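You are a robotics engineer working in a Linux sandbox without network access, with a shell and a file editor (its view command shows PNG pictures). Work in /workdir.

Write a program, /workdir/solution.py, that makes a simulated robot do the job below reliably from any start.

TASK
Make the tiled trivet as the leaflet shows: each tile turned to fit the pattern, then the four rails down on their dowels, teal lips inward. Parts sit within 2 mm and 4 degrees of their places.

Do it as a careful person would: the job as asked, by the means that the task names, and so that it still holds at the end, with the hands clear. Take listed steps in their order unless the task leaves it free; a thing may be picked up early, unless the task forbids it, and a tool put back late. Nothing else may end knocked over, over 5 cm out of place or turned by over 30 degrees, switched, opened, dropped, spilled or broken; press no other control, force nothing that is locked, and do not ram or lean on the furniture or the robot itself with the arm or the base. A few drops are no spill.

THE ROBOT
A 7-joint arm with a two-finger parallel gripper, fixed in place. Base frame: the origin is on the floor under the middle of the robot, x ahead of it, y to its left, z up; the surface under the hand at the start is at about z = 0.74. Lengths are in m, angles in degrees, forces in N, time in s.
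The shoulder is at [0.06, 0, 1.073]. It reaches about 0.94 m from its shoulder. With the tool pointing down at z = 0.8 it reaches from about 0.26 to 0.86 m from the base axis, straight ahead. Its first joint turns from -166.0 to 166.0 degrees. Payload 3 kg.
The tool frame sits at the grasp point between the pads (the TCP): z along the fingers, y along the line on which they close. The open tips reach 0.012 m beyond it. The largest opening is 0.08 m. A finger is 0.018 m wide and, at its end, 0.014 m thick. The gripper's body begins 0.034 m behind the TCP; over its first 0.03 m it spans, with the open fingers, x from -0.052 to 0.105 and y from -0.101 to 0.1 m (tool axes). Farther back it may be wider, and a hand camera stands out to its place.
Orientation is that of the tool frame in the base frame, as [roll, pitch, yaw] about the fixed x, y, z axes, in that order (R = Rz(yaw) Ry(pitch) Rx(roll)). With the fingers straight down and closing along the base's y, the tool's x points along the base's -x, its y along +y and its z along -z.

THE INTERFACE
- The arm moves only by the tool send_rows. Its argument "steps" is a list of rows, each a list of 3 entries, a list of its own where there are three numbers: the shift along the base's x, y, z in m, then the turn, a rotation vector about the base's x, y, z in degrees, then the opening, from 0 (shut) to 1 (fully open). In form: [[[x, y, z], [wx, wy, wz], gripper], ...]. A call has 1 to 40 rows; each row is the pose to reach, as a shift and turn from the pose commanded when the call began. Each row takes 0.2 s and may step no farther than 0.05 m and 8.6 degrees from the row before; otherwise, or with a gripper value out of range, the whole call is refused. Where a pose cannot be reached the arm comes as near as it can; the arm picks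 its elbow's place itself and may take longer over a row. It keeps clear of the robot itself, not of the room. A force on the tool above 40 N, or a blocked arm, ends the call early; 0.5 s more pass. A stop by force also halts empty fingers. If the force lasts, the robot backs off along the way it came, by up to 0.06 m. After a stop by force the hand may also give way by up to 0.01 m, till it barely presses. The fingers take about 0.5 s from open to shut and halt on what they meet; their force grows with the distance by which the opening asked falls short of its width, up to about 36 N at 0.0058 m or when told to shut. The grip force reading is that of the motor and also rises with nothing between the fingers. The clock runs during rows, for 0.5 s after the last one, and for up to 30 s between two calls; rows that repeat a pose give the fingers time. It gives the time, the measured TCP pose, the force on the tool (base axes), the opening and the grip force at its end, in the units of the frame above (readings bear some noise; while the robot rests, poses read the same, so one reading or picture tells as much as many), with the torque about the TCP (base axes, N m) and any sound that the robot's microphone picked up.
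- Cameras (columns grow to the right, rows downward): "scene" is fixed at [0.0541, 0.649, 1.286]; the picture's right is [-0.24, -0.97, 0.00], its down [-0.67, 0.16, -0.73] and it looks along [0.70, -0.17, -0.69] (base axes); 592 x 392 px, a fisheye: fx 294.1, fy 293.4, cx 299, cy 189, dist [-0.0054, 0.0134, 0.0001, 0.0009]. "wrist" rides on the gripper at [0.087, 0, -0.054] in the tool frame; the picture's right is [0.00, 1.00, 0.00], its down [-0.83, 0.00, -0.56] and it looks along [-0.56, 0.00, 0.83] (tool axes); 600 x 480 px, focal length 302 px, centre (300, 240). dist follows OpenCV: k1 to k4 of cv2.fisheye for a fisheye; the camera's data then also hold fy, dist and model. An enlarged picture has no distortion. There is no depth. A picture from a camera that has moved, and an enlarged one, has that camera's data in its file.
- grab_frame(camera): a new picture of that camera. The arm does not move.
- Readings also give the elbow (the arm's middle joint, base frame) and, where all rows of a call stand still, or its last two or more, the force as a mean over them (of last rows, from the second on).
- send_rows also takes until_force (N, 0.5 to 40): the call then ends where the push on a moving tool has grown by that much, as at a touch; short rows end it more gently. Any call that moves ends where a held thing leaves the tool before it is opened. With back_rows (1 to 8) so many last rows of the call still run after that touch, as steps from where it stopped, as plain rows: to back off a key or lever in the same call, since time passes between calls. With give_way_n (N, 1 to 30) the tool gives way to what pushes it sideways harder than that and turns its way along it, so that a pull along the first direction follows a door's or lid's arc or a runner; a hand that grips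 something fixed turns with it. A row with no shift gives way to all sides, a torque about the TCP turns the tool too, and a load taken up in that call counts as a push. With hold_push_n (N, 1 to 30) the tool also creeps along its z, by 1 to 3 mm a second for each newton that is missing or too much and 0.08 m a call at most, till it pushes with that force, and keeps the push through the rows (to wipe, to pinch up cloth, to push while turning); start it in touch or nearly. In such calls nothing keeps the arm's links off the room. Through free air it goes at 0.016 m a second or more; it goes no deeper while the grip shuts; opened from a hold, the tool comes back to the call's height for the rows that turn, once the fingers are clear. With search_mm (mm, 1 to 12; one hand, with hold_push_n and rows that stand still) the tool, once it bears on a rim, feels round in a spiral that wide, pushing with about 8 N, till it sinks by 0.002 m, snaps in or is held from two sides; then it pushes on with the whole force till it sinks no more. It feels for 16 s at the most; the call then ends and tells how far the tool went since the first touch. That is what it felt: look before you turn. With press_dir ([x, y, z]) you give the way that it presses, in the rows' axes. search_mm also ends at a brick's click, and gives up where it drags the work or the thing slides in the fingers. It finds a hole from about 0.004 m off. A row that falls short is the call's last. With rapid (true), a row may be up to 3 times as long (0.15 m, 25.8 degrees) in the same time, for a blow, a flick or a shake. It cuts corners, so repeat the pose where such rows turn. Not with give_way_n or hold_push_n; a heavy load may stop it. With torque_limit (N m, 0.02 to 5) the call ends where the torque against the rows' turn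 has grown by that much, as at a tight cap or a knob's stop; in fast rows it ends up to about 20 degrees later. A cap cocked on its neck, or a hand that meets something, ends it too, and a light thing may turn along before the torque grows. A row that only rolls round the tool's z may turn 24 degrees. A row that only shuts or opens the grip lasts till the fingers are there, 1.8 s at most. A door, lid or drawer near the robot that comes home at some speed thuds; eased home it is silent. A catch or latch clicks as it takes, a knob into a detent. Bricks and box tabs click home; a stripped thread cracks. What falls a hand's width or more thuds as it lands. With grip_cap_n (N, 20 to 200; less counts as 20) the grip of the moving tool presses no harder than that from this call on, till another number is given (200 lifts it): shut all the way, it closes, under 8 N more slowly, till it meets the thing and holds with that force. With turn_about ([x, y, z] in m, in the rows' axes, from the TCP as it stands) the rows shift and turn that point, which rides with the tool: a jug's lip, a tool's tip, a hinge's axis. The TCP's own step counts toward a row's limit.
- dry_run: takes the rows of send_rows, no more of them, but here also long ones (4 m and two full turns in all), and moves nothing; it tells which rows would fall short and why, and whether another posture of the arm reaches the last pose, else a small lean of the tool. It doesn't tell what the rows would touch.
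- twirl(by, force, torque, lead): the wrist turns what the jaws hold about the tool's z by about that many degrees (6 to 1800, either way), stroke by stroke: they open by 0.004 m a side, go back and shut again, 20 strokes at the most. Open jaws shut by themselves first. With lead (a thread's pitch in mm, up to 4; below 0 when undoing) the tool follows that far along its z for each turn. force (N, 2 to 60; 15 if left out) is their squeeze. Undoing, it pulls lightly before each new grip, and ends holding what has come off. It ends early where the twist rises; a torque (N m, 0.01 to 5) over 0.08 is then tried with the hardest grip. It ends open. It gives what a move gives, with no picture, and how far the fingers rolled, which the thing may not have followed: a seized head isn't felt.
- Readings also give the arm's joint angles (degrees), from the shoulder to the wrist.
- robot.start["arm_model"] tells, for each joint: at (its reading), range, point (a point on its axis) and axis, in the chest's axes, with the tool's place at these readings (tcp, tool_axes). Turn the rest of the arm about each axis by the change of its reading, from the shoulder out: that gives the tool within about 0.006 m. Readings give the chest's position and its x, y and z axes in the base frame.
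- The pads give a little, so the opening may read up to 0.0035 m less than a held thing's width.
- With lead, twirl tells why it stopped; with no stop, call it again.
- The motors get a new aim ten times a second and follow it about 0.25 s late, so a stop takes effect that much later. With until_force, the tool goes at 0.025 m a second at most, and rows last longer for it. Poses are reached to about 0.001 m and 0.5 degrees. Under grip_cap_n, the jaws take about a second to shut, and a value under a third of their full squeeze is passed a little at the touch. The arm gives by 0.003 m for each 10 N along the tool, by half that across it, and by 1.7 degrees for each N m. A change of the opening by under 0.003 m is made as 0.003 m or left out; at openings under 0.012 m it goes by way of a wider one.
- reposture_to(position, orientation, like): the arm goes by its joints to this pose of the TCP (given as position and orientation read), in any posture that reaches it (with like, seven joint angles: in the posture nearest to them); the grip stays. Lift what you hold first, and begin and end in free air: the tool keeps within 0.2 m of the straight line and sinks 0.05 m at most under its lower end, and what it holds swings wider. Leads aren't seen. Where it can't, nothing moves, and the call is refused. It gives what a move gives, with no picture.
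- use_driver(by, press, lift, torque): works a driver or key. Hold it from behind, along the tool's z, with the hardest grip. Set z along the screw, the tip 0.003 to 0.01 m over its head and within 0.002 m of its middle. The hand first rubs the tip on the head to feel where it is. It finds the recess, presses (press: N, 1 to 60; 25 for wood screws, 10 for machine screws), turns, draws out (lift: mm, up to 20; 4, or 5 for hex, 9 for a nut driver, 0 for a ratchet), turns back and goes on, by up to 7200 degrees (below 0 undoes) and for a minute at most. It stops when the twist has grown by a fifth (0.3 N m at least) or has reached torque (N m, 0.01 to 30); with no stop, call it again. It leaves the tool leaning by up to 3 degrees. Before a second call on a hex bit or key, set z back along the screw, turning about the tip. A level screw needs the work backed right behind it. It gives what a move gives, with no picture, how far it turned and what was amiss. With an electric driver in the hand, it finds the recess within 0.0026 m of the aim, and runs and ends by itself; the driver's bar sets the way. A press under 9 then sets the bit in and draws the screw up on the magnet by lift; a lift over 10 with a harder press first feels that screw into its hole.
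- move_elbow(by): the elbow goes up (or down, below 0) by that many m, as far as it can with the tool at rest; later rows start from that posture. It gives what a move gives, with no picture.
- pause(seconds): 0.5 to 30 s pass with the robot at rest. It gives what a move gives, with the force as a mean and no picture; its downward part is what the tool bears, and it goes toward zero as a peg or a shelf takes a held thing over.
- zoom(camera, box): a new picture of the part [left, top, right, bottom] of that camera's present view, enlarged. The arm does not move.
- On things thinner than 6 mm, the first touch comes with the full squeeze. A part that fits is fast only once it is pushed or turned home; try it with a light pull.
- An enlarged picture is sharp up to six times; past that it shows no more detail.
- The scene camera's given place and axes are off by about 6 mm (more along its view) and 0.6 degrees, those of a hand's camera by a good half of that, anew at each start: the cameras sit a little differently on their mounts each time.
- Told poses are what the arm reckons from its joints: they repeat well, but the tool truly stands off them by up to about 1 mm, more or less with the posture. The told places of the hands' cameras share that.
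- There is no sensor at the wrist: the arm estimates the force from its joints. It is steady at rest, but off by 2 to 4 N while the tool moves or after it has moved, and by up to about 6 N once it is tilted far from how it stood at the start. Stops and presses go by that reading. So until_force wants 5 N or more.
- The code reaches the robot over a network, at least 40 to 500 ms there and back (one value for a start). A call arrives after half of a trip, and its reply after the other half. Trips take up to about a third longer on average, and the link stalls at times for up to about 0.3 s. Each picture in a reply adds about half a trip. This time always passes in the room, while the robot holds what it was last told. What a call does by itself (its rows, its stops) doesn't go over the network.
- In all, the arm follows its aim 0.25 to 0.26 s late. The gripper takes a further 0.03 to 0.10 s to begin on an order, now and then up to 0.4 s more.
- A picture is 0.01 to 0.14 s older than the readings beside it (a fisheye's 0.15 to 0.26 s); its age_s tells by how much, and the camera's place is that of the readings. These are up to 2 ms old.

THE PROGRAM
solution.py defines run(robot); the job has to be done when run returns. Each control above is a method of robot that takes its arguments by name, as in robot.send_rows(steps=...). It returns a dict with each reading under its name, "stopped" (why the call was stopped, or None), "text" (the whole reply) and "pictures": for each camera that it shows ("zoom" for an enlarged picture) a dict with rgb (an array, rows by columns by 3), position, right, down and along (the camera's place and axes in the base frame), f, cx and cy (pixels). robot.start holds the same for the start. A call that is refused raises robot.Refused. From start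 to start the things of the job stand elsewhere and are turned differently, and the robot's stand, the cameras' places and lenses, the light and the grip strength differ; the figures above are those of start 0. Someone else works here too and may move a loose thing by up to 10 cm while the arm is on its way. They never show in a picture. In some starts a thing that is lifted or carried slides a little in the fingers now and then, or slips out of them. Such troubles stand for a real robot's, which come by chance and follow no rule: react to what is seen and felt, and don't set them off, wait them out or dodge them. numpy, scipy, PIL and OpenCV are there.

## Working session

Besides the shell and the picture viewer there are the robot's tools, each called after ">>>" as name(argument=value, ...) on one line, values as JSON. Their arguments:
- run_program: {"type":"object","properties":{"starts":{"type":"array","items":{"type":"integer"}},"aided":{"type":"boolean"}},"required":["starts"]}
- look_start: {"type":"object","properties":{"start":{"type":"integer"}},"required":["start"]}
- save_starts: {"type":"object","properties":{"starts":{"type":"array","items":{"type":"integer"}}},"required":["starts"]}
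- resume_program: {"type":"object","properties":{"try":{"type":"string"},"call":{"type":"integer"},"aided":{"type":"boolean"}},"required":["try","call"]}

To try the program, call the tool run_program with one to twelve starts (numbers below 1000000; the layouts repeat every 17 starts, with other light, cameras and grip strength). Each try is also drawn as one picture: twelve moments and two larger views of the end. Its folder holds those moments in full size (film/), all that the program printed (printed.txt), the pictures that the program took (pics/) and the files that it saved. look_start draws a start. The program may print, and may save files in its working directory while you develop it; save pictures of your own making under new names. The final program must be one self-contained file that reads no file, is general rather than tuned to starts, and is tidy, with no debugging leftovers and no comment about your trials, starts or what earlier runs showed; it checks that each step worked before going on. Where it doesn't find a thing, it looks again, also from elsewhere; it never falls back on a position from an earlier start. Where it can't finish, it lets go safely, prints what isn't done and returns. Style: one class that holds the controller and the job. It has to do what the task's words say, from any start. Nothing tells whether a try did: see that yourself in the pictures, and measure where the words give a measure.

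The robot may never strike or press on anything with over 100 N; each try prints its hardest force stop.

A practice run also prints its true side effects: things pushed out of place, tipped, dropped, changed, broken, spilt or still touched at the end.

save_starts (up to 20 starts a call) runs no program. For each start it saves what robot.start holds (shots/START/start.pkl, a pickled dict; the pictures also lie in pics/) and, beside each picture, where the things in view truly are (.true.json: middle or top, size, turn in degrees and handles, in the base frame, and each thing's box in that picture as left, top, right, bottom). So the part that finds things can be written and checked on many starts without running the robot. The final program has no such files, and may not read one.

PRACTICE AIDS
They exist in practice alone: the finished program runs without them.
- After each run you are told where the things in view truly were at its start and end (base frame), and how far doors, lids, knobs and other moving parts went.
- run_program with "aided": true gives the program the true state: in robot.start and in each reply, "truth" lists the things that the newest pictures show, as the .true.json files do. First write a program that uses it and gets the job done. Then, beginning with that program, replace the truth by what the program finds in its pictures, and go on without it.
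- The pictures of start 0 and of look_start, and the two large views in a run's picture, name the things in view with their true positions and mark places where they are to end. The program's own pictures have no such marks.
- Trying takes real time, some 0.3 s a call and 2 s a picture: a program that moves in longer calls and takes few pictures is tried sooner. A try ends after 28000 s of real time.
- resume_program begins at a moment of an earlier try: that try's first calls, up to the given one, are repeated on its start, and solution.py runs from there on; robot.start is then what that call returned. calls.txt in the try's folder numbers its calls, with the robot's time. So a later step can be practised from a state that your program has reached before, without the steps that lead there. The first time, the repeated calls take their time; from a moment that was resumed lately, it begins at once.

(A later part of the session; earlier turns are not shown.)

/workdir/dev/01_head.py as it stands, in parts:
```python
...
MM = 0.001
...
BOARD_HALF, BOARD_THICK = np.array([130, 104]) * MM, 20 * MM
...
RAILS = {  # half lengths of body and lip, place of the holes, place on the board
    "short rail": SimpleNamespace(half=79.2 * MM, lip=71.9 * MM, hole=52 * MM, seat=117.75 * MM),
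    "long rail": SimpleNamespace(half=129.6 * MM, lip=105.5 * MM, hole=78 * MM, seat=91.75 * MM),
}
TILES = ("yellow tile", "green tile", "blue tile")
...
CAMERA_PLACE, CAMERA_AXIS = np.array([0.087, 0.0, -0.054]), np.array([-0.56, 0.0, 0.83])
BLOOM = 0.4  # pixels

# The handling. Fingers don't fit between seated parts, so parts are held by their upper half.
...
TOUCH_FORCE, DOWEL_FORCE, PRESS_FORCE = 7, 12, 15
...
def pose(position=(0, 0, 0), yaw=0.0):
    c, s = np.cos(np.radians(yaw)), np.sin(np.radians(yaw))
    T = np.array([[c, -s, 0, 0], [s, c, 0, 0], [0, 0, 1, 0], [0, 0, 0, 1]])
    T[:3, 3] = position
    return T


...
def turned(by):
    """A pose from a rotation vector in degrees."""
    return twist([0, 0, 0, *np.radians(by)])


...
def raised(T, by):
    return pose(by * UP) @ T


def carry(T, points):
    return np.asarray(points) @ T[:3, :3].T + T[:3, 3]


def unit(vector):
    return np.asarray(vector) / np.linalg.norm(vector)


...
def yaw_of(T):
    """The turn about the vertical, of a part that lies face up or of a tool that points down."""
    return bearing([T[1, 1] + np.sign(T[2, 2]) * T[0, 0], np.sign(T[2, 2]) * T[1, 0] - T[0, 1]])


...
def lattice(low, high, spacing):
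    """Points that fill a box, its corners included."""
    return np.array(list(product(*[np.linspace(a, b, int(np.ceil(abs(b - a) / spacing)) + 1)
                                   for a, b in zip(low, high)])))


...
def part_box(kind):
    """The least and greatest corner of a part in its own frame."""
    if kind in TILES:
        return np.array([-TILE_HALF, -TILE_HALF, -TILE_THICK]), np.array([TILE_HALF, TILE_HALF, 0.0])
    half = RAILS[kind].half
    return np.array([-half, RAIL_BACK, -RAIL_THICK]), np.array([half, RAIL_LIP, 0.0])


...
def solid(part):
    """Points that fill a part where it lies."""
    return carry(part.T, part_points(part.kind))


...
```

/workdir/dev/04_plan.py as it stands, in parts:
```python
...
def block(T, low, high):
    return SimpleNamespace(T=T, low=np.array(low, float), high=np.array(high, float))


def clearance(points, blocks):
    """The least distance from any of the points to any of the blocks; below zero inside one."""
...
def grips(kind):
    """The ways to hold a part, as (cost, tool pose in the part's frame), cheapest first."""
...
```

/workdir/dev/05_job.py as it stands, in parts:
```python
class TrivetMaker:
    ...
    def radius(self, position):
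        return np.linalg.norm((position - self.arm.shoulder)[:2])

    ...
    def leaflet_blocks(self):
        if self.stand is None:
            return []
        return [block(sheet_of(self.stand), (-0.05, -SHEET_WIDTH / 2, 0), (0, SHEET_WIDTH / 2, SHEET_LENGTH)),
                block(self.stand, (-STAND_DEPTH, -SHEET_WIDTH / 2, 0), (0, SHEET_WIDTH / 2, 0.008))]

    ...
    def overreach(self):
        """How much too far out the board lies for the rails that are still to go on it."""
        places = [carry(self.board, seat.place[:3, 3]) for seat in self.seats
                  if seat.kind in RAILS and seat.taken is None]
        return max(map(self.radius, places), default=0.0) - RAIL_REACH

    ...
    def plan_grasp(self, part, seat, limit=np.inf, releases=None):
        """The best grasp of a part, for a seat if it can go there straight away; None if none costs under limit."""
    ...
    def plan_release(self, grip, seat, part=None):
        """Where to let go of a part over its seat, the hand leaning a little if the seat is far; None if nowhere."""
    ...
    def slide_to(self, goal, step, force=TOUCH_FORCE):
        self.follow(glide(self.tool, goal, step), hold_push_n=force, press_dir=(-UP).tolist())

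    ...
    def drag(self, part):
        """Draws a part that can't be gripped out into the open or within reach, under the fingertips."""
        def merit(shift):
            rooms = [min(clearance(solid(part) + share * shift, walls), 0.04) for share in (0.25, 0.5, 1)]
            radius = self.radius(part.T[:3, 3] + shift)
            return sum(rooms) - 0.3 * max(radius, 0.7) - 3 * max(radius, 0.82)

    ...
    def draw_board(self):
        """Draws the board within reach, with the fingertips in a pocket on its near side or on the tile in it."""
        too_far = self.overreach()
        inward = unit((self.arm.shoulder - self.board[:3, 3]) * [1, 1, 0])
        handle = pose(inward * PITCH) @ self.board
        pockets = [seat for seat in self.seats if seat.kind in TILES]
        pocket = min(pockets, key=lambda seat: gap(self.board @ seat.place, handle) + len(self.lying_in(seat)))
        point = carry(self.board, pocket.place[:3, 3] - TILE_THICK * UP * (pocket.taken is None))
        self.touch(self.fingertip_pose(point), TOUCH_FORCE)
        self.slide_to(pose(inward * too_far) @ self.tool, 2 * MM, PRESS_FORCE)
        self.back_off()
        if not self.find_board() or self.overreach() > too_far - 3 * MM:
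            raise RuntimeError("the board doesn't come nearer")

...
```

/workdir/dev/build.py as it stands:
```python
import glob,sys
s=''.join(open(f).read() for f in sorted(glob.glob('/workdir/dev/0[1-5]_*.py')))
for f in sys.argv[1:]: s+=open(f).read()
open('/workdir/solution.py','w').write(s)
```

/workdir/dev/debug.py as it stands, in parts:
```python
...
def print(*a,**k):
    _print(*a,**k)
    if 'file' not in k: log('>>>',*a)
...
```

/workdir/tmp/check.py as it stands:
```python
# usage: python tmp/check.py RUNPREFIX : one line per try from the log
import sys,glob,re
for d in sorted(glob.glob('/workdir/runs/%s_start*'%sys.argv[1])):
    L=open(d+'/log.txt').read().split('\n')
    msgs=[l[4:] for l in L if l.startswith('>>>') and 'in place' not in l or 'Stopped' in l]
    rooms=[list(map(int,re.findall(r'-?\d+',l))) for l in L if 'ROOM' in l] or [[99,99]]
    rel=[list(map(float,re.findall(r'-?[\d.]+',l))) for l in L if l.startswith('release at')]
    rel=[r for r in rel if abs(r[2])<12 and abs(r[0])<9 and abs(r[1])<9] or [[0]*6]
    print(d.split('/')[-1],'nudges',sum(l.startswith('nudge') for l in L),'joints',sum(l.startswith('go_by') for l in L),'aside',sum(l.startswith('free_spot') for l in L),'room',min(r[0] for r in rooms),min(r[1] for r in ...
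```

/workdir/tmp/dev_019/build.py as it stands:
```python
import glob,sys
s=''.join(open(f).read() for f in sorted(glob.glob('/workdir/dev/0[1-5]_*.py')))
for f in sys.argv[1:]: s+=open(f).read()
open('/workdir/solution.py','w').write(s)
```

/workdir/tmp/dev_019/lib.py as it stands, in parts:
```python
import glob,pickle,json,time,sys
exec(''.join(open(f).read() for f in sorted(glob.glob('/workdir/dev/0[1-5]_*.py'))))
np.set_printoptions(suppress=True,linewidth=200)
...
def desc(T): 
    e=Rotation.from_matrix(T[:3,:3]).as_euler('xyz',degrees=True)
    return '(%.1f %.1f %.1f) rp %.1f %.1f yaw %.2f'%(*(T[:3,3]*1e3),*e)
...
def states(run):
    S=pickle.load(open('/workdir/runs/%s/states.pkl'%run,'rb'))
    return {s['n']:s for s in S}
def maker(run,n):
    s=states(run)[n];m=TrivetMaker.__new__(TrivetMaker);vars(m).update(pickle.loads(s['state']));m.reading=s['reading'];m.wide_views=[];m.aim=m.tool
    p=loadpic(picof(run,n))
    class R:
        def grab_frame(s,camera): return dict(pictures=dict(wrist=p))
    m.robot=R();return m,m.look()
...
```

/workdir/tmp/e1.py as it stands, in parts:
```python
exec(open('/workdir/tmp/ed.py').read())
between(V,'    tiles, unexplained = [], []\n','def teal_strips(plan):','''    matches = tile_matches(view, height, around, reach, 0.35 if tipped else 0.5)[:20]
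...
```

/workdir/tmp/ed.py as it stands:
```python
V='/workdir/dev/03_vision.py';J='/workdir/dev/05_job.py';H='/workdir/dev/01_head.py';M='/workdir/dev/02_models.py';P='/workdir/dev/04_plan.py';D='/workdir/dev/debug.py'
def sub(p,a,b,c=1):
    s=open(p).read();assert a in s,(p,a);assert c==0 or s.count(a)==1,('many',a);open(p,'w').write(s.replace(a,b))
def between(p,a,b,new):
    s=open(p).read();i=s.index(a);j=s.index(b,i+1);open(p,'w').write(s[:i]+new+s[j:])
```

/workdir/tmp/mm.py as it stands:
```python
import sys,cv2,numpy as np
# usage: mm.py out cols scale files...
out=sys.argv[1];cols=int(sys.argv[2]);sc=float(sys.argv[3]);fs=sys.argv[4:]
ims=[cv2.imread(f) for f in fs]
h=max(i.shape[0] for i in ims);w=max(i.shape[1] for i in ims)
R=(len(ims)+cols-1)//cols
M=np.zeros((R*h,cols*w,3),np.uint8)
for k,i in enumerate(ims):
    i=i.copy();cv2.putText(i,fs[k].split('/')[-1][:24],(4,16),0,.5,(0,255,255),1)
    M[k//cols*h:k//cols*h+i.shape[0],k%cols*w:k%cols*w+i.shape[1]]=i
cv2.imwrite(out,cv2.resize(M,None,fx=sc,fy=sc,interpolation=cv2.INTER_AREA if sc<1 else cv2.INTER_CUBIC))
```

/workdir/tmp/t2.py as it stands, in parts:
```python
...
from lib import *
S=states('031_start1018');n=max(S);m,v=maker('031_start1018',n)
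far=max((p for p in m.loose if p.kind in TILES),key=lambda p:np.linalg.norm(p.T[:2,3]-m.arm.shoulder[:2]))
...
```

```bash
cd /workdir && sed -n '/^find_parts/,$p' runs/033_start32/log.txt | cut -c1-260
```

```text
find_parts ('(611.8 154.9 740.9 | 0.0 0.0 44.92)', 'lo(403.4 695.8 781.6 | 0.0 0.0 -139.96) d9.71; gr(712.3 461.4 757.8 | 0.0 0.0 137.66) d10.52; lo(239.7 764.5 765.2 | 0.0 0.0 -134.96) d1.90; sh(184.8 820.5 762.7 | 0.0 0.0 33.34) d1.84; lo(406.8 712.9 762.2 |
   #27 t87 send_rows n12 d[-121.3  253.4 -181.3] w[14.2 -4.5 -0. ] g0.00  -> [526.2 532.4 793.1] q[ 38  50  13  86 -14  45 -15] F[1.2, -0.7, -1.0] w0.0000  
   #28 t90 send_rows n15 d[  0.1  -0.2 -27.1] w[0.1 0.1 0. ] g0.00 {'until_force': 7} -> [525.7 532.  772.9] q[ 38  52  13  86 -15  44 -15] F[0.0, -1.2, -0.4] w0.0000 stopped in row 13: the force on the tool changed by as much as was asked; the commanded pose 
   #29 t95 send_rows n23 d[-27.2 -32.9   0. ] w[0. 0. 0.] g0.00 {'hold_push_n': 15, 'press_dir': [-0.0, -0.0, -1.0]} -> [504.1 505.8 772.9] q[ 37  47  13  97 -15  37 -14] F[9.2, 11.3, 14.4] w0.0000  
   #30 t96 send_rows n3 d[ 0.  0. 38.] w[0. 0. 0.] g0.00  -> [498.8 499.2 798.8] q[ 36  43  14  99 -15  40 -14] F[0.1, 0.1, -0.8] w0.0000  
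   #31 t98 send_rows n1 d[0. 0. 0.] w[0 0 0] g0.50  -> [498.8 499.3 798.8] q[ 36  43  14  99 -15  40 -14] F[0.0, 0.2, -0.8] w0.0399  
   #32 t99 send_rows n6 d[-26.3   0.3 116.4] w[ 13.4  -7.2 -21.4] g0.50  -> [472.9 499.8 915.6] q[ 38  23  12 117 -10  26   7] F[0.7, -1.3, -2.3] w0.0399  
   #33 grab_frame
find_board (True, '(529.1 560.1 761.1 | 0.0 0.0 130.82)') cpu 1.1
draw_board ('(529.1 560.1 761.1 | 0.0 0.0 130.82)', np.float64(0.011186394034276237)) cpu 1.2
   #34 t102 send_rows n6 d[  34.     6.6 -122.3] w[-11.7   9.5  -0. ] g0.00  -> [506.8 506.  793.5] q[ 39  44  10  96 -11  40   5] F[0.0, -1.9, -1.3] w0.0000  
   #35 t106 send_rows n15 d[ -0.    0.2 -27.2] w[-0.1 -0.  -0. ] g0.00 {'until_force': 7} -> [507.  505.8 773. ] q[ 40  47  10  96 -11  38   5] F[-1.2, -1.4, 0.6] w0.0000 stopped in row 14: the force on the tool changed by as much as was asked; the commanded p
   #36 t108 send_rows n7 d[-7.2 -8.6  0. ] w[0. 0. 0.] g0.00 {'hold_push_n': 15, 'press_dir': [-0.0, -0.0, -1.0]} -> [504.2 503.  772.7] q[ 40  46  10  98 -12  36   5] F[5.6, 7.2, 13.7] w0.0000  
   #37 t109 send_rows n3 d[ 0.  0. 38.] w[0. 0. 0.] g0.00  -> [499.6 497.7 799.7] q[ 39  42  10 100 -11  39   5] F[0.9, 0.0, -2.4] w0.0000  
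   #38 t110 send_rows n1 d[0. 0. 0.] w[0 0 0] g0.50  -> [499.5 497.8 799.6] q[ 39  42  10 100 -11  39   5] F[0.8, 0.0, -2.4] w0.0399  
   #39 t112 send_rows n5 d[ 15.9  46.1 151.8] w[-11.7   9.6  -0.3] g0.50  -> [515.  543.4 950.9] q[43 48 12 63 -8 85  4] F[1.5, -2.2, -1.4] w0.0399  
   #40 grab_frame
find_board (True, '(528.7 559.7 760.9 | 0.0 0.0 130.81)') cpu 1.2
>>> Stopped: the board doesn't come nearer. Not in place: yellow tile, yellow tile, green tile, green tile, green tile, green tile, green tile, green tile, blue tile, blue tile, blue tile, blue tile, short rail, short rail, long rail, long rail
   #41 t114 send_rows n2 d[-0.2 -0.1 -0.3] w[-0.  -0.1  0. ] g0.50  -> [515.1 543.4 950.7] q[43 48 12 63 -8 85  4] F[1.6, -2.2, -1.7] w0.0399  
   #42 t115 send_rows n1 d[0. 0. 0.] w[0 0 0] g1.00  -> [515.1 543.4 950.7] q[43 48 12 63 -8 85  4] F[1.6, -2.1, -1.7] w0.0801  
   #43 t117 send_rows n5 d[-16.7 -19.9  76.3] w[ 0.1  0.3 -0.2] g1.00  -> [ 498.3  523.6 1027.2] q[42 38 12 67 -7 90  4] F[-0.9, -2.1, -1.7] w0.0801  
   #44 grab_frame
cpu total 43.983200644
```

```bash
cd /workdir && cat > tmp/e.py <<'E'
exec(open('tmp/ed.py').read())
sub(J,"        self.slide_to(pose(inward * too_far) @ self.tool, 2 * MM, PRESS_FORCE)\n","        self.slide_to(pose(inward * (too_far + ARM_GIVE)) @ self.tool, 2 * MM, PRESS_FORCE)\n")
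sub(H,"BLOOM = 0.4  # pixels\n","ARM_GIVE = 10 * MM  # how far the tool lags while it draws the board\nBLOOM = 0.4  # pixels\n")
E
python tmp/e.py; python dev/build.py dev/debug.py
```

```text
(no output)
```

>>> run_program(starts=[32,49])

```text
start 32: the program ran to its end; ended at 647 s after 341 calls; force stops 0; side effects: none; picture: runs/034_start32/film.png
truly, at the start (base frame, m): blue tile middle [0.689, 0.149, 0.752], turned -12.0 degrees; green tile middle [0.71, 0.349, 0.754], turned 45.0 degrees; green tile middle [0.667, 0.404, 0.754], turned -36.0 degrees; blue tile middle [0.6, 0.349, 0.754], turned -136.0 degrees; green tile middle [0.871, 0.332, 0.752], turned -29.0 degrees; yellow tile middle [0.71, 0.239, 0.754], turned 43.0 degrees; yellow tile middle [0.765, 0.294, 0.754], turned 133.0 degrees; green tile middle [0.765, 0.405, 0.754], turned 43.0 degrees; blue tile middle [0.655, 0.294, 0.754], turned 138.0 degrees; green tile middle [0.544, 0.294, 0.754], turned 133.0 degrees; green tile middle [0.71, 0.46, 0.754], turned -132.0 degrees; blue tile middle [0.6, 0.239, 0.754], turned -133.0 degrees; long rail middle [0.407, 0.712, 0.754], turned -141.0 degrees; long rail middle [0.241, 0.763, 0.756], turned -135.0 degrees; short rail middle [0.284, 0.72, 0.756], turned -135.0 degrees; short rail middle [0.182, 0.821, 0.756], turned 34.0 degrees
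truly, at the end (base frame, m): blue tile middle [0.612, 0.531, 0.765], turned 132.0 degrees; green tile middle [0.468, 0.61, 0.765], turned -137.0 degrees; green tile middle [0.573, 0.496, 0.765], turned 43.0 degrees; blue tile middle [0.535, 0.46, 0.765], turned 43.0 degrees; green tile middle [0.541, 0.608, 0.765], turned 133.0 degrees; yellow tile middle [0.503, 0.572, 0.765], turned -138.0 degrees; yellow tile middle [0.538, 0.534, 0.765], turned 43.0 degrees; green tile middle [0.576, 0.569, 0.765], turned 132.0 degrees; blue tile middle [0.429, 0.575, 0.765], turned -47.0 degrees; green tile middle [0.5, 0.498, 0.765], turned -47.0 degrees; green tile middle [0.464, 0.537, 0.765], turned -47.0 degrees; blue tile middle [0.507, 0.646, 0.765], turned -137.0 degrees; long rail middle [0.586, 0.613, 0.767], turned 133.0 degrees; long rail middle [0.455, 0.493, 0.767], turned -47.0 degrees; short rail middle [0.443, 0.637, 0.767], turned -137.0 degrees; short rail middle [0.598, 0.468, 0.767], turned 43.0 degrees
yellow tile: in place
yellow tile: in place
green tile: in place
green tile: in place
green tile: in place
green tile: in place
green tile: in place
green tile: in place
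blue tile: in place
blue tile: in place
blue tile: in place
blue tile: in place
short rail: in place
short rail: in place
long rail: in place
long rail: in place
The trivet is made.

start 49: the program ran to its end; ended at 804 s after 350 calls; force stops 0; side effects: none; picture: runs/034_start49/film.png
truly, at the start (base frame, m): blue tile middle [0.689, 0.149, 0.752], turned -12.0 degrees; green tile middle [0.71, 0.349, 0.754], turned 45.0 degrees; green tile middle [0.667, 0.404, 0.754], turned -36.0 degrees; blue tile middle [0.6, 0.349, 0.754], turned -136.0 degrees; green tile middle [0.871, 0.332, 0.752], turned -29.0 degrees; yellow tile middle [0.71, 0.239, 0.754], turned 43.0 degrees; yellow tile middle [0.765, 0.294, 0.754], turned 133.0 degrees; green tile middle [0.765, 0.405, 0.754], turned 43.0 degrees; blue tile middle [0.655, 0.294, 0.754], turned 138.0 degrees; green tile middle [0.544, 0.294, 0.754], turned 133.0 degrees; green tile middle [0.71, 0.46, 0.754], turned -132.0 degrees; blue tile middle [0.6, 0.239, 0.754], turned -133.0 degrees; long rail middle [0.407, 0.712, 0.754], turned -141.0 degrees; long rail middle [0.241, 0.763, 0.756], turned -135.0 degrees; short rail middle [0.284, 0.72, 0.756], turned -135.0 degrees; short rail middle [0.182, 0.821, 0.756], turned 34.0 degrees
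truly, at the end (base frame, m): blue tile middle [0.524, 0.643, 0.765], turned -144.0 degrees; green tile middle [0.482, 0.612, 0.765], turned -144.0 degrees; green tile middle [0.574, 0.487, 0.765], turned 36.0 degrees; blue tile middle [0.439, 0.581, 0.765], turned -54.0 degrees; green tile middle [0.555, 0.601, 0.765], turned 126.0 degrees; yellow tile middle [0.543, 0.528, 0.765], turned 36.0 degrees; yellow tile middle [0.513, 0.57, 0.765], turned -144.0 degrees; green tile middle [0.585, 0.559, 0.765], turned 126.0 degrees; blue tile middle [0.532, 0.456, 0.765], turned 36.0 degrees; green tile middle [0.501, 0.497, 0.765], turned -54.0 degrees; green tile middle [0.47, 0.54, 0.765], turned -54.0 degrees; blue tile middle [0.616, 0.517, 0.765], turned 127.0 degrees; long rail middle [0.599, 0.602, 0.767], turned 126.0 degrees; long rail middle [0.456, 0.497, 0.767], turned -54.0 degrees; short rail middle [0.46, 0.641, 0.767], turned -144.0 degrees; short rail middle [0.595, 0.457, 0.767], turned 36.0 degrees
yellow tile: in place
yellow tile: in place
green tile: in place
green tile: in place
green tile: in place
green tile: in place
green tile: in place
green tile: in place
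blue tile: the blue tile slipped out of the fingers
blue tile: in place
blue tile: in place
blue tile: in place
blue tile: in place
short rail: in place
short rail: in place
long rail: in place
long rail: in place
The trivet is made.
```

```bash
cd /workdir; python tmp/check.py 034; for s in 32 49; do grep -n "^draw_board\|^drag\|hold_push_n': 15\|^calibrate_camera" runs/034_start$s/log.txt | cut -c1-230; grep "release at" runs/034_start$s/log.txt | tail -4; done
```

```text
034_start32 nudges 0 joints 7 aside 2 room 18 9 maxoff 0.8  ['The trivet is made.']
034_start49 nudges 0 joints 6 aside 2 room 18 10 maxoff 0.6  ['blue tile: the blue tile slipped out of the fingers', 'The trivet is made.']
26:calibrate_camera (array([ 1.7 , -1.85,  2.32]), array([0.11, 0.32, 0.39]), '(544.9 587.1 760.9 | 0.0 0.0 134.84)') cpu 3.7
39:   #29 t94 send_rows n28 d[-33.6 -40.6   0. ] w[0. 0. 0.] g0.00 {'hold_push_n': 15, 'press_dir': [-0.0, -0.0, -1.0]} -> [498.  498.5 772.9] q[ 37  45  13 100 -15  36 -14] F[10.5, 12.6, 13.5] w0.0000  
45:draw_board ('(521.0 552.9 761.1 | 0.0 0.0 132.42)', np.float64(0.0007892625488936655)) cpu 1.5
294:drag ('(871.9 330.4 757.6 | -12.5 3.4 -119.98)', 'sh(184.4 820.5 763.2 | 0.0 0.0 33.46) d1.76; lo(239.0 765.2 764.9 | 0.0 0.0 -135.01) d1.90; lo(406.2 713.1 762.6 | -17.9 -1.9 -141.05) d2.01; sh(281.2 722.2 765.5 | 0.0 0.0 -13
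release at (0.4 -0.1 2.6 | 0.2 -0.0 0.05)
release at (0.0 -0.2 2.2 | 0.3 0.1 0.12)
release at (-83.6 -112.2 -14.8 | 0.1 -0.2 -179.84)
release at (-0.1 0.5 4.2 | -6.2 -0.0 0.12)
26:calibrate_camera (array([-1.51,  2.32,  4.61]), array([-0.07, -0.  ,  0.61]), '(544.9 585.5 759.9 | 0.0 0.0 134.89)') cpu 3.7
39:   #29 t106 send_rows n27 d[-33.  -39.9   0. ] w[0. 0. 0.] g0.00 {'hold_push_n': 15, 'press_dir': [-0.0, -0.0, -1.0]} -> [495.7 496.1 771.8] q[ 36  45  14 100 -16  36 -13] F[1.7, 6.4, 18.7] w0.0000  
45:draw_board ('(528.2 547.8 759.7 | 0.0 0.0 126.02)', np.float64(0.0003201002520981655)) cpu 2.1
290:drag ('(870.9 329.2 756.8 | -12.6 3.1 -119.93)', 'lo(404.0 694.4 779.3 | 0.0 0.0 -139.98) d9.53; lo(239.5 763.9 763.3 | 0.0 0.0 -135.04) d1.77; sh(184.9 818.5 762.0 | 0.0 0.0 33.82) d1.78; lo(406.9 712.1 760.3 | -17.8 -2.0 -14
release at (-0.1 0.4 2.3 | -0.1 -0.2 -0.01)
release at (0.1 -0.4 2.6 | 0.1 0.0 0.02)
release at (-47.1 -75.5 -19.4 | -0.1 0.2 -179.84)
release at (0.1 -0.2 3.5 | -4.1 -0.0 0.03)
```

View /workdir/runs/034_start49/film.png

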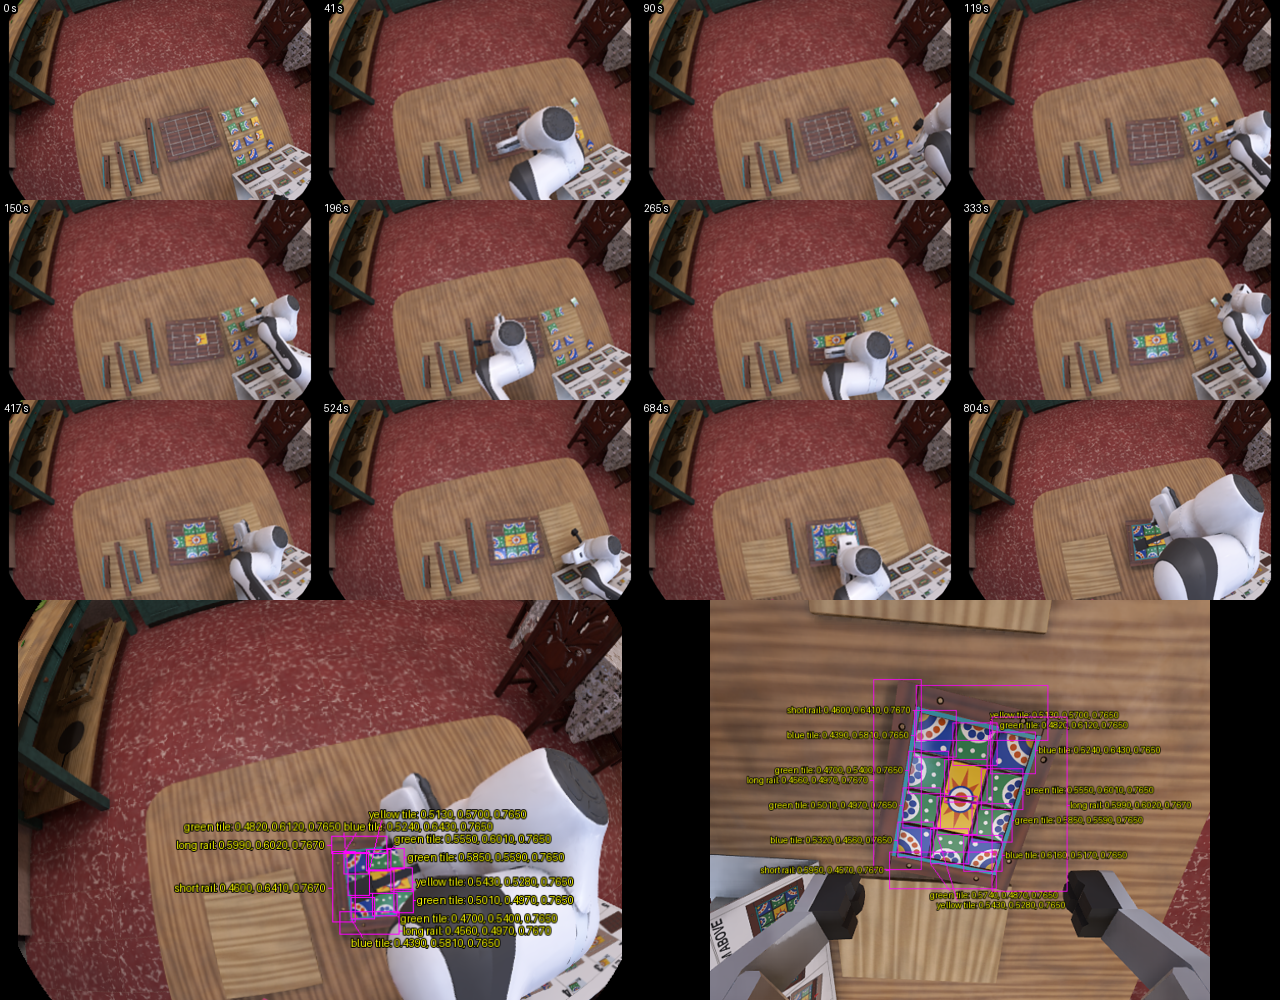

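```bash
cd /workdir && cat > tmp/mc.py <<'E'
# offline: random table placements and part places -> is there a grasp, or a drag that leads to one?
import sys;sys.path.insert(0,'/workdir/dev')
from lib import *
import copy
seed,N=int(sys.argv[1]),int(sys.argv[2]);rng=np.random.default_rng(seed)
S=states('031_start1018');m0,v=maker('031_start1018',max(S));del m0.robot
sh=m0.arm.shoulder*[1,1,0]
F0=pose(sh,45)@pose((.55,-.134,0))
MAT=pose((.682,.322,.74),45);RM=pose((.261,.743,.74),45)
def world(yaw,x,y):
    m=copy.deepcopy(m0);D=pose(sh,yaw)@pose((x,y,0))@np.linalg.inv(F0)
    m.board=D@m.board;m.stand=D@m.stand;m.loose=[];m.table=.74
    m.mats=[block(D@MAT,(-.155,-.116,0),(.155,.116,.009)),block(D@RM,(-.15,-.12,0),(.15,.12,.009))]
    return m
def rest(m,kind,xy,yaw):
    lo,hi=part_box(kind);P=lattice((*lo[:2],0),(*hi[:2],0),.006);T=pose((*xy,.74),yaw)
    W=carry(T,P);h=np.zeros(len(P))
    for b in m.mats:
        l=(W-b.T[:3,3])@b.T[:3,:3];h[(np.abs(l[:,:2])<b.high[:2]).all(1)]=.009
    from scipy.optimize import linprog
    r=linprog([1,0,0],A_ub=-np.column_stack([np.ones(len(P)),P[:,:2]]),b_ub=-h,bounds=[(None,None)]*3).x
    T=raised(T,r[0])@turned((np.degrees(np.arctan(r[2])),-np.degrees(np.arctan(r[1])),0))@pose((0,0,-lo[2]))
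    return T
for i in range(N):
    yaw,x,y=[(0,rng.choice([.383,.433,.483,.533]),rng.uniform(-.33,-.08)),(45,rng.choice([.45,.5,.55]),rng.uniform(-.28,-.035))][rng.integers(2)]
    m=world(yaw,x,y)
    while m.overreach()>.006: m.board=pose(unit((sh-m.board[:3,3])*[1,1,0])*m.overreach())@m.board
    kind=rng.choice(['green tile']*3+['long rail','short rail']);b=m.mats[kind in RAILS]
    while True:
        loc=rng.uniform(-1,1,2)*((b.high[:2]+.05) if kind in TILES else (.08,.17))
        xy=carry(b.T,(*loc,0))[:2];T=rest(m,kind,xy,rng.uniform(0,360) if kind in TILES else yaw+rng.choice([0,180])+rng.uniform(-15,15))
        p=SimpleNamespace(kind=kind,T=T,doubt=0.)
        if m.radius(T[:3,3])<.885 and clearance(solid(p),m.leaflet_blocks()+[block(m.board,(*-BOARD_HALF,-.03),(*BOARD_HALF,.02))])>.003: break
    seats=[s for s in m.seats if s.kind==kind];seat=seats[rng.integers(len(seats))]
    for s in m.seats[:[q is seat for q in m.seats].index(True)]: s.taken=s.place
    m.loose=[p];drags=0;res=None;t=time.time();first=desc(T);r0=m.radius(T[:3,3])
    while res is None:
        plan=m.plan_grasp(p,seat)
        if plan: res='ok' if m.plan_release(plan.grip,seat,p) else 'regrasp';break
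        if drags==3: res='FAIL drags';break
        got={};tool=m.tool
        m.touch=lambda T,f:None;m.slide_to=lambda g,s:got.update(s=(g-m.tool)[:3,3]);m.back_off=lambda:None;m.search=lambda p:None
        try: m.drag(p)
        except RuntimeError as e: res='FAIL '+str(e);break
        drags+=1;p.T=rest(m,kind,(p.T[:3,3]+got['s']*.9)[:2],yaw_of(p.T));m.loose=[p]
    if res=='regrasp':
        m.loose=[]
        if not any(m.plan_release(g,seat) for _,g in grips(kind)): res='FAIL no release'
    print(res,'drags',drags,'| table %d %.3f %.3f'%(yaw,x,y),kind,'loc',np.round(loc,3),first,'r %.3f'%r0,'%.1fs'%(time.time()-t),flush=True)
E
(OMP_NUM_THREADS=1 timeout 500 python tmp/mc.py 1 400 > tmp/mc1.txt 2>&1 &  OMP_NUM_THREADS=1 timeout 500 python tmp/mc.py 2 400 > tmp/mc2.txt 2>&1; wait); cat tmp/mc[12].txt | cut -d'|' -f1 | sort | uniq -c; grep -h FAIL tmp/mc[12].txt | head -50
```

```text
      2 FAIL a part is out of the fingertips' reach drags 0 
      1 FAIL drags drags 3 
    784 ok drags 0 
      5 ok drags 1 
      8 regrasp drags 0 
FAIL drags drags 3 | table 0 0.483 -0.278 long rail loc [ 0.059 -0.153] (719.4 86.7 754.5) rp 0.0 0.0 yaw -1.80 r 0.665 2.2s
FAIL a part is out of the fingertips' reach drags 0 | table 45 0.550 -0.215 green tile loc [0.2   0.154] (772.2 515.3 750.0) rp 0.0 0.0 yaw -4.37 r 0.879 0.4s
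FAIL a part is out of the fingertips' reach drags 0 | table 45 0.550 -0.246 green tile loc [0.198 0.143] (800.6 483.5 750.0) rp 0.0 0.0 yaw -127.90 r 0.884 0.6s
```

```bash
cd /workdir && sed -e "s/kind=rng.choice(\['green tile'\]\*3+\['long rail','short rail'\])/kind=rng.choice(['long rail','short rail','green tile'])/" -e "s/loc=rng.uniform(-1,1,2)\*((b.high\[:2\]+.05) if kind in TILES else (.08,.17))/loc=np.array([rng.uniform(-.1,.1),rng.uniform(-.16,-.13) if kind in RAILS else rng.uniform(.11,.14)])/" -e "s/rng.uniform(-15,15)/rng.uniform(-4,4)/" -e "s/drags==3/drags==8/" tmp/mc.py > tmp/mcb.py; (OMP_NUM_THREADS=1 timeout 280 python tmp/mcb.py 1 150 > tmp/mc1.txt 2>&1 &  OMP_NUM_THREADS=1 timeout 280 python tmp/mcb.py 2 150 > tmp/mc2.txt 2>&1; wait); cat tmp/mc[12].txt | cut -d'|' -f1 | sort | uniq -c; grep -h FAIL tmp/mc[12].txt | head -20
```

```text
      9 FAIL drags drags 8 
    252 ok drags 0 
     25 ok drags 1 
     11 ok drags 2 
      1 ok drags 3 
      1 ok drags 4 
      1 regrasp drags 0 
FAIL drags drags 8 | table 45 0.450 -0.158 long rail loc [ 0.037 -0.15 ] (339.7 575.7 754.5) rp 0.0 0.0 yaw 45.86 r 0.640 4.5s
FAIL drags drags 8 | table 0 0.483 -0.219 short rail loc [ 0.073 -0.151] (733.3 147.4 754.5) rp 0.0 0.0 yaw 0.85 r 0.689 4.2s
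FAIL drags drags 8 | table 45 0.550 -0.259 long rail loc [ 0.024 -0.148] (471.4 566.8 754.5) rp 0.0 0.0 yaw 44.57 r 0.700 4.4s
FAIL drags drags 8 | table 45 0.450 -0.242 long rail loc [ 0.036 -0.145] (394.7 518.1 754.5) rp 0.0 0.0 yaw -131.69 r 0.617 4.3s
FAIL drags drags 8 | table 45 0.450 -0.236 long rail loc [ 0.065 -0.146] (411.6 542.3 754.5) rp 0.0 0.0 yaw -135.65 r 0.646 4.4s
FAIL drags drags 8 | table 0 0.483 -0.246 long rail loc [ 0.079 -0.144] (739.5 128.1 754.5) rp 0.0 0.0 yaw -178.69 r 0.691 4.2s
FAIL drags drags 8 | table 45 0.550 -0.250 short rail loc [ 0.066 -0.157] (500.3 596.8 754.5) rp 0.0 0.0 yaw 44.33 r 0.742 4.1s
FAIL drags drags 8 | table 0 0.483 -0.323 long rail loc [ 0.03  -0.146] (690.1 49.1 754.5) rp 0.0 0.0 yaw -178.91 r 0.632 4.2s
FAIL drags drags 8 | table 45 0.500 -0.257 long rail loc [ 0.073 -0.156] (475.4 561.7 754.5) rp 0.0 0.0 yaw 45.44 r 0.698 4.2s
```

```bash
cd /workdir && sed -i 's/- 0.3 \* max(radius, 0.7) - 3/- 0.3 * max(radius, 0.45) - 3/' dev/05_job.py && (OMP_NUM_THREADS=1 timeout 280 python tmp/mcb.py 1 150 > tmp/mc1.txt 2>&1 &  OMP_NUM_THREADS=1 timeout 280 python tmp/mcb.py 2 150 > tmp/mc2.txt 2>&1; wait); cat tmp/mc[12].txt | cut -d'|' -f1 | sort | uniq -c; grep -h FAIL tmp/mc[12].txt | head -20
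sed -e "s/kind=rng.choice(\['green tile'\]\*3+\['long rail','short rail'\])/kind=rng.choice(['blue tile','green tile'])/" -e "s/loc=rng.uniform(-1,1,2)\*((b.high\[:2\]+.05) if kind in TILES else (.08,.17))/loc=np.array([rng.uniform(-.16,-.11),rng.uniform(-.19,.15)])/" -e "s/drags==3/drags==6/" tmp/mc.py > tmp/mcc.py; (OMP_NUM_THREADS=1 timeout 250 python tmp/mcc.py 1 150 > tmp/mc3.txt 2>&1 &  OMP_NUM_THREADS=1 timeout 250 python tmp/mcc.py 2 150 > tmp/mc4.txt 2>&1; wait); echo "-- by the leaflet"; cat tmp/mc[34].txt | cut -d'|' -f1 | sort | uniq -c; grep -h FAIL tmp/mc[34].txt | head -20
```

```text
    252 ok drags 0 
     29 ok drags 1 
     15 ok drags 2 
      2 ok drags 3 
      1 ok drags 4 
      1 regrasp drags 0 
-- by the leaflet
    298 ok drags 0 
      2 regrasp drags 0 
```

```bash
cd /workdir && python dev/build.py && cp solution.py tmp/final_v2.py; awk 'length>120' solution.py; grep -c '^class ' solution.py; grep -n "open(\|pickle\|import " solution.py; python - <<'E'
import ast,re
src=open('/workdir/solution.py').read();t=ast.parse(src)
names=[n.name for n in ast.walk(t) if isinstance(n,ast.FunctionDef)]+[x.id for n in t.body if isinstance(n,ast.Assign) for tt in n.targets for x in ast.walk(tt) if isinstance(x,ast.Name)]
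print([n for n in names if len(re.findall(r'\b'+n+r'\b',src))<2])
E
sed -n '/def work_on/,/def recover/p;/def drag/,/def sits_well/p' solution.py
```

```text
1
6:from functools import lru_cache
7:from itertools import islice, product
8:from types import SimpleNamespace
10:import cv2
11:import numpy as np
12:from scipy.ndimage import map_coordinates
13:from scipy.optimize import least_squares, minimize
14:from scipy.spatial.transform import Rotation
['__init__']
    def work_on(self, seat):
        """Takes the next step toward filling a seat."""
        if self.held is None:
            if self.overreach() > 6 * MM:
                self.draw_board()
                return
            stray = next((part for part in self.loose if self.nearly_in(seat, part)), None)
            if stray and (self.sits_well(seat, stray.T) or not self.plan_grasp(stray, seat)):
                self.loose = without(self.loose, [stray])
                self.opening = FULL_OPENING / 2
                self.go(raised(self.fingertip_pose(stray.T[:3, 3]), HOVER))
                self.check_seat(seat)
                return
            parts = self.wanted(seat)
            plan = self.best_grasp(parts, seat) or self.second_choice(parts[0], seat)
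            if plan is None:
                self.drag(parts[0])
                return
            self.take(plan, seat)
        self.held.tries_left -= 1
        if self.held.tries_left < 0:
            self.failures.append(self.board @ seat.place @ self.held.grip)
            self.set_aside()
        elif self.held.kind == seat.kind and not self.lying_in(seat) and self.plan_release(self.held.grip, seat):
            self.put(seat)
        else:
            self.set_aside()

    def recover(self):
    def drag(self, part):
        """Draws a part that can't be gripped out into the open or within reach, under the fingertips."""
        def merit(shift):
            rooms = [min(clearance(solid(part) + share * shift, walls), 0.04) for share in (0.25, 0.5, 1)]
            radius = self.radius(part.T[:3, 3] + shift)
            return sum(rooms) - 0.3 * max(radius, 0.45) - 3 * max(radius, 0.82)

        foot = solid(part)[:, 2].min() + 3 * MM
        mats = self.mats if slope_of(part.T) < 5 else []  # a part that leans on a mat slides up onto it
        walls = [body for body in self.blocks(part.T, part) + mats if carry(body.T, body.high)[2] > foot]
        shift = max((np.append(polar(0.04, angle), 0) for angle in range(0, 360, 20)), key=merit)
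        inward = unit(carry(np.linalg.inv(part.T), self.arm.shoulder) * [1, 1, 0])
        points = carry(part.T, np.outer((0, 0.15, 0.3), inward * width_of(part.kind)))
        self.touch(self.fingertip_pose(*points), TOUCH_FORCE)
        self.slide_to(pose(shift) @ self.tool, 2 * MM)
        self.back_off()
        self.loose = without(self.loose, [part])
        self.search(self.tool[:3, 3])

    def draw_board(self):
        """Draws the board within reach, with the fingertips in a pocket on its near side or on the tile in it."""
        too_far = self.overreach()
        inward = unit((self.arm.shoulder - self.board[:3, 3]) * [1, 1, 0])
        handle = pose(inward * PITCH) @ self.board
        pockets = [seat for seat in self.seats if seat.kind in TILES]
        pocket = min(pockets, key=lambda seat: gap(self.board @ seat.place, handle) + len(self.lying_in(seat)))
        point = carry(self.board, pocket.place[:3, 3] - TILE_THICK * UP * (pocket.taken is None))
        self.touch(self.fingertip_pose(point), TOUCH_FORCE)
        self.slide_to(pose(inward * (too_far + ARM_GIVE)) @ self.tool, 2 * MM, PRESS_FORCE)
        self.back_off()
        if not self.find_board() or self.overreach() > too_far - 3 * MM:
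            raise RuntimeError("the board doesn't come nearer")

    def sits_well(self, seat, T):
```

>>> run_program(starts=[1007,1008,1009,1035])

```text
start 1007: the program ran to its end; ended at 659 s after 323 calls; force stops 0; side effects: none; picture: runs/035_start1007/film.png
truly, at the start (base frame, m): blue tile middle [0.61, 0.154, 0.753], turned 119.0 degrees; green tile middle [0.639, 0.349, 0.754], turned 45.0 degrees; green tile middle [0.592, 0.405, 0.754], turned -88.0 degrees; blue tile middle [0.529, 0.349, 0.754], turned -136.0 degrees; green tile middle [0.748, 0.525, 0.745], turned -97.0 degrees; yellow tile middle [0.639, 0.239, 0.754], turned 43.0 degrees; yellow tile middle [0.734, 0.269, 0.752], turned 3.0 degrees; green tile middle [0.72, 0.405, 0.754], turned -151.0 degrees; blue tile middle [0.584, 0.294, 0.754], turned 138.0 degrees; green tile middle [0.474, 0.294, 0.754], turned 133.0 degrees; green tile middle [0.639, 0.46, 0.754], turned -132.0 degrees; blue tile middle [0.529, 0.239, 0.754], turned -133.0 degrees; long rail middle [0.274, 0.697, 0.756], turned -137.0 degrees; long rail middle [0.192, 0.785, 0.756], turned -137.0 degrees; short rail middle [0.233, 0.741, 0.756], turned -137.0 degrees; short rail middle [0.152, 0.829, 0.756], turned -137.0 degrees
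truly, at the end (base frame, m): blue tile middle [0.455, 0.678, 0.765], turned -135.0 degrees; green tile middle [0.529, 0.532, 0.765], turned 45.0 degrees; green tile middle [0.455, 0.532, 0.765], turned -45.0 degrees; blue tile middle [0.492, 0.495, 0.765], turned 45.0 degrees; green tile middle [0.493, 0.642, 0.765], turned 135.0 degrees; yellow tile middle [0.492, 0.569, 0.765], turned 45.0 degrees; yellow tile middle [0.455, 0.606, 0.765], turned -135.0 degrees; green tile middle [0.419, 0.642, 0.765], turned -135.0 degrees; blue tile middle [0.381, 0.606, 0.765], turned -45.0 degrees; green tile middle [0.418, 0.568, 0.765], turned -45.0 degrees; green tile middle [0.529, 0.605, 0.765], turned 135.0 degrees; blue tile middle [0.566, 0.569, 0.765], turned 135.0 degrees; long rail middle [0.411, 0.524, 0.767], turned -45.0 degrees; long rail middle [0.536, 0.65, 0.767], turned 135.0 degrees; short rail middle [0.392, 0.668, 0.767], turned -135.0 degrees; short rail middle [0.554, 0.506, 0.767], turned 45.0 degrees
yellow tile: in place
yellow tile: in place
green tile: in place
green tile: in place
green tile: in place
green tile: in place
green tile: in place
green tile: in place
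blue tile: in place
blue tile: in place
blue tile: in place
blue tile: in place
short rail: in place
short rail: in place
long rail: in place
long rail: in place
The trivet is made.

start 1008: the program ran to its end; ended at 490 s after 290 calls; force stops 0; side effects: none; picture: runs/035_start1008/film.png
truly, at the start (base frame, m): blue tile middle [0.493, -0.357, 0.754], turned -1.0 degrees; green tile middle [0.653, -0.287, 0.754], turned -3.0 degrees; green tile middle [0.65, -0.187, 0.754], turned -132.0 degrees; blue tile middle [0.579, -0.205, 0.754], turned 177.0 degrees; green tile middle [0.877, -0.218, 0.745], turned 128.0 degrees; yellow tile middle [0.571, -0.361, 0.754], turned -5.0 degrees; yellow tile middle [0.649, -0.365, 0.754], turned 85.0 degrees; green tile middle [0.731, -0.291, 0.754], turned -5.0 degrees; blue tile middle [0.575, -0.283, 0.754], turned 90.0 degrees; green tile middle [0.501, -0.202, 0.754], turned 85.0 degrees; green tile middle [0.735, -0.213, 0.754], turned 180.0 degrees; blue tile middle [0.497, -0.28, 0.754], turned 179.0 degrees; long rail middle [0.597, 0.224, 0.756], turned 6.0 degrees; long rail middle [0.621, 0.355, 0.756], turned 177.0 degrees; short rail middle [0.617, 0.295, 0.756], turned 177.0 degrees; short rail middle [0.624, 0.415, 0.756], turned 177.0 degrees
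truly, at the end (base frame, m): blue tile middle [0.752, 0.108, 0.765], turned -180.0 degrees; green tile middle [0.7, -0.048, 0.765], turned 0.0 degrees; green tile middle [0.648, 0.056, 0.765], turned -90.0 degrees; blue tile middle [0.648, 0.108, 0.765], turned -90.0 degrees; green tile middle [0.752, 0.056, 0.765], turned 90.0 degrees; yellow tile middle [0.7, 0.004, 0.765], turned 0.0 degrees; yellow tile middle [0.7, 0.056, 0.765], turned 180.0 degrees; green tile middle [0.648, 0.004, 0.765], turned -90.0 degrees; blue tile middle [0.648, -0.048, 0.765], turned 0.0 degrees; green tile middle [0.752, 0.004, 0.765], turned 90.0 degrees; green tile middle [0.7, 0.108, 0.765], turned 180.0 degrees; blue tile middle [0.752, -0.048, 0.765], turned 90.0 degrees; long rail middle [0.788, 0.03, 0.767], turned 90.0 degrees; long rail middle [0.612, 0.03, 0.767], turned -90.0 degrees; short rail middle [0.7, 0.145, 0.767], turned -180.0 degrees; short rail middle [0.7, -0.084, 0.767], turned 0.0 degrees
yellow tile: in place
yellow tile: in place
green tile: in place
green tile: in place
green tile: in place
green tile: in place
green tile: in place
green tile: in place
blue tile: in place
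blue tile: in place
blue tile: in place
blue tile: in place
short rail: in place
short rail: in place
long rail: in place
long rail: in place
The trivet is made.

start 1009: the program ran to its end; ended at 621 s after 332 calls; force stops 0; side effects: none; picture: runs/035_start1009/film.png
truly, at the start (base frame, m): blue tile middle [0.493, -0.383, 0.754], turned 2.0 degrees; green tile middle [0.649, -0.305, 0.754], turned 0.0 degrees; green tile middle [0.649, -0.227, 0.754], turned 177.0 degrees; blue tile middle [0.576, -0.201, 0.754], turned -20.0 degrees; green tile middle [0.742, -0.405, 0.754], turned -117.0 degrees; yellow tile middle [0.571, -0.383, 0.754], turned -2.0 degrees; yellow tile middle [0.649, -0.383, 0.754], turned 88.0 degrees; green tile middle [0.727, -0.305, 0.754], turned -2.0 degrees; blue tile middle [0.571, -0.305, 0.754], turned 93.0 degrees; green tile middle [0.497, -0.24, 0.754], turned 80.0 degrees; green tile middle [0.759, -0.238, 0.754], turned -79.0 degrees; blue tile middle [0.493, -0.305, 0.754], turned -178.0 degrees; long rail middle [0.659, 0.197, 0.756], turned -166.0 degrees; long rail middle [0.63, 0.314, 0.756], turned -166.0 degrees; short rail middle [0.645, 0.255, 0.756], turned -166.0 degrees; short rail middle [0.616, 0.372, 0.756], turned -166.0 degrees
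truly, at the end (base frame, m): blue tile middle [0.752, 0.058, 0.765], turned -180.0 degrees; green tile middle [0.7, 0.058, 0.765], turned -180.0 degrees; green tile middle [0.648, -0.046, 0.765], turned -90.0 degrees; blue tile middle [0.648, -0.099, 0.765], turned 0.0 degrees; green tile middle [0.752, -0.046, 0.765], turned 90.0 degrees; yellow tile middle [0.7, 0.006, 0.765], turned -180.0 degrees; yellow tile middle [0.7, -0.046, 0.765], turned 0.0 degrees; green tile middle [0.7, -0.098, 0.765], turned 0.0 degrees; blue tile middle [0.752, -0.098, 0.765], turned 90.0 degrees; green tile middle [0.752, 0.006, 0.765], turned 90.0 degrees; green tile middle [0.648, 0.006, 0.765], turned -90.0 degrees; blue tile middle [0.648, 0.058, 0.765], turned -90.0 degrees; long rail middle [0.789, -0.021, 0.767], turned 90.0 degrees; long rail middle [0.611, -0.02, 0.767], turned -90.0 degrees; short rail middle [0.7, 0.094, 0.767], turned 180.0 degrees; short rail middle [0.7, -0.135, 0.767], turned 0.0 degrees
yellow tile: the yellow tile slipped out of the fingers
yellow tile: in place
yellow tile: the yellow tile slipped out of the fingers
yellow tile: in place
green tile: in place
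green tile: in place
green tile: the green tile slipped out of the fingers
green tile: the green tile slipped out of the fingers
green tile: in place
green tile: in place
green tile: in place
green tile: in place
blue tile: in place
blue tile: in place
blue tile: in place
blue tile: in place
short rail: in place
short rail: in place
long rail: in place
long rail: in place
The trivet is made.

start 1035: the program ran to its end; ended at 730 s after 381 calls; force stops 0; side effects: none; picture: runs/035_start1035/film.png
truly, at the start (base frame, m): blue tile middle [0.689, 0.149, 0.752], turned -12.0 degrees; green tile middle [0.71, 0.349, 0.754], turned 45.0 degrees; green tile middle [0.667, 0.404, 0.754], turned -36.0 degrees; blue tile middle [0.6, 0.349, 0.754], turned -136.0 degrees; green tile middle [0.871, 0.332, 0.752], turned -29.0 degrees; yellow tile middle [0.71, 0.239, 0.754], turned 43.0 degrees; yellow tile middle [0.765, 0.294, 0.754], turned 133.0 degrees; green tile middle [0.765, 0.404, 0.754], turned 43.0 degrees; blue tile middle [0.655, 0.294, 0.754], turned 138.0 degrees; green tile middle [0.544, 0.294, 0.754], turned 133.0 degrees; green tile middle [0.71, 0.46, 0.754], turned -132.0 degrees; blue tile middle [0.6, 0.239, 0.754], turned -133.0 degrees; long rail middle [0.407, 0.712, 0.754], turned -141.0 degrees; long rail middle [0.241, 0.763, 0.756], turned -135.0 degrees; short rail middle [0.284, 0.72, 0.756], turned -135.0 degrees; short rail middle [0.183, 0.821, 0.756], turned 34.0 degrees
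truly, at the end (base frame, m): blue tile middle [0.619, 0.518, 0.765], turned 125.0 degrees; green tile middle [0.488, 0.616, 0.765], turned -145.0 degrees; green tile middle [0.577, 0.488, 0.765], turned 34.0 degrees; blue tile middle [0.534, 0.458, 0.765], turned 35.0 degrees; green tile middle [0.56, 0.603, 0.765], turned 125.0 degrees; yellow tile middle [0.518, 0.573, 0.765], turned -146.0 degrees; yellow tile middle [0.547, 0.53, 0.765], turned 35.0 degrees; green tile middle [0.59, 0.56, 0.765], turned 125.0 degrees; blue tile middle [0.445, 0.587, 0.765], turned -56.0 degrees; green tile middle [0.505, 0.501, 0.765], turned -56.0 degrees; green tile middle [0.475, 0.544, 0.765], turned -55.0 degrees; blue tile middle [0.53, 0.646, 0.765], turned -145.0 degrees; long rail middle [0.605, 0.603, 0.767], turned 125.0 degrees; long rail middle [0.46, 0.502, 0.767], turned -55.0 degrees; short rail middle [0.467, 0.646, 0.767], turned -145.0 degrees; short rail middle [0.598, 0.458, 0.767], turned 35.0 degrees
yellow tile: in place
yellow tile: the yellow tile slipped out of the fingers
yellow tile: in place
green tile: in place
green tile: in place
green tile: in place
green tile: in place
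green tile: in place
green tile: in place
blue tile: in place
blue tile: in place
blue tile: in place
blue tile: in place
short rail: in place
short rail: in place
long rail: the long rail slipped out of the fingers
long rail: in place
long rail: the part met something on the way down
long rail: in place
The trivet is made.
```

```bash
cd /workdir && cmp solution.py tmp/final_v2.py && echo same
```

```text
same
```

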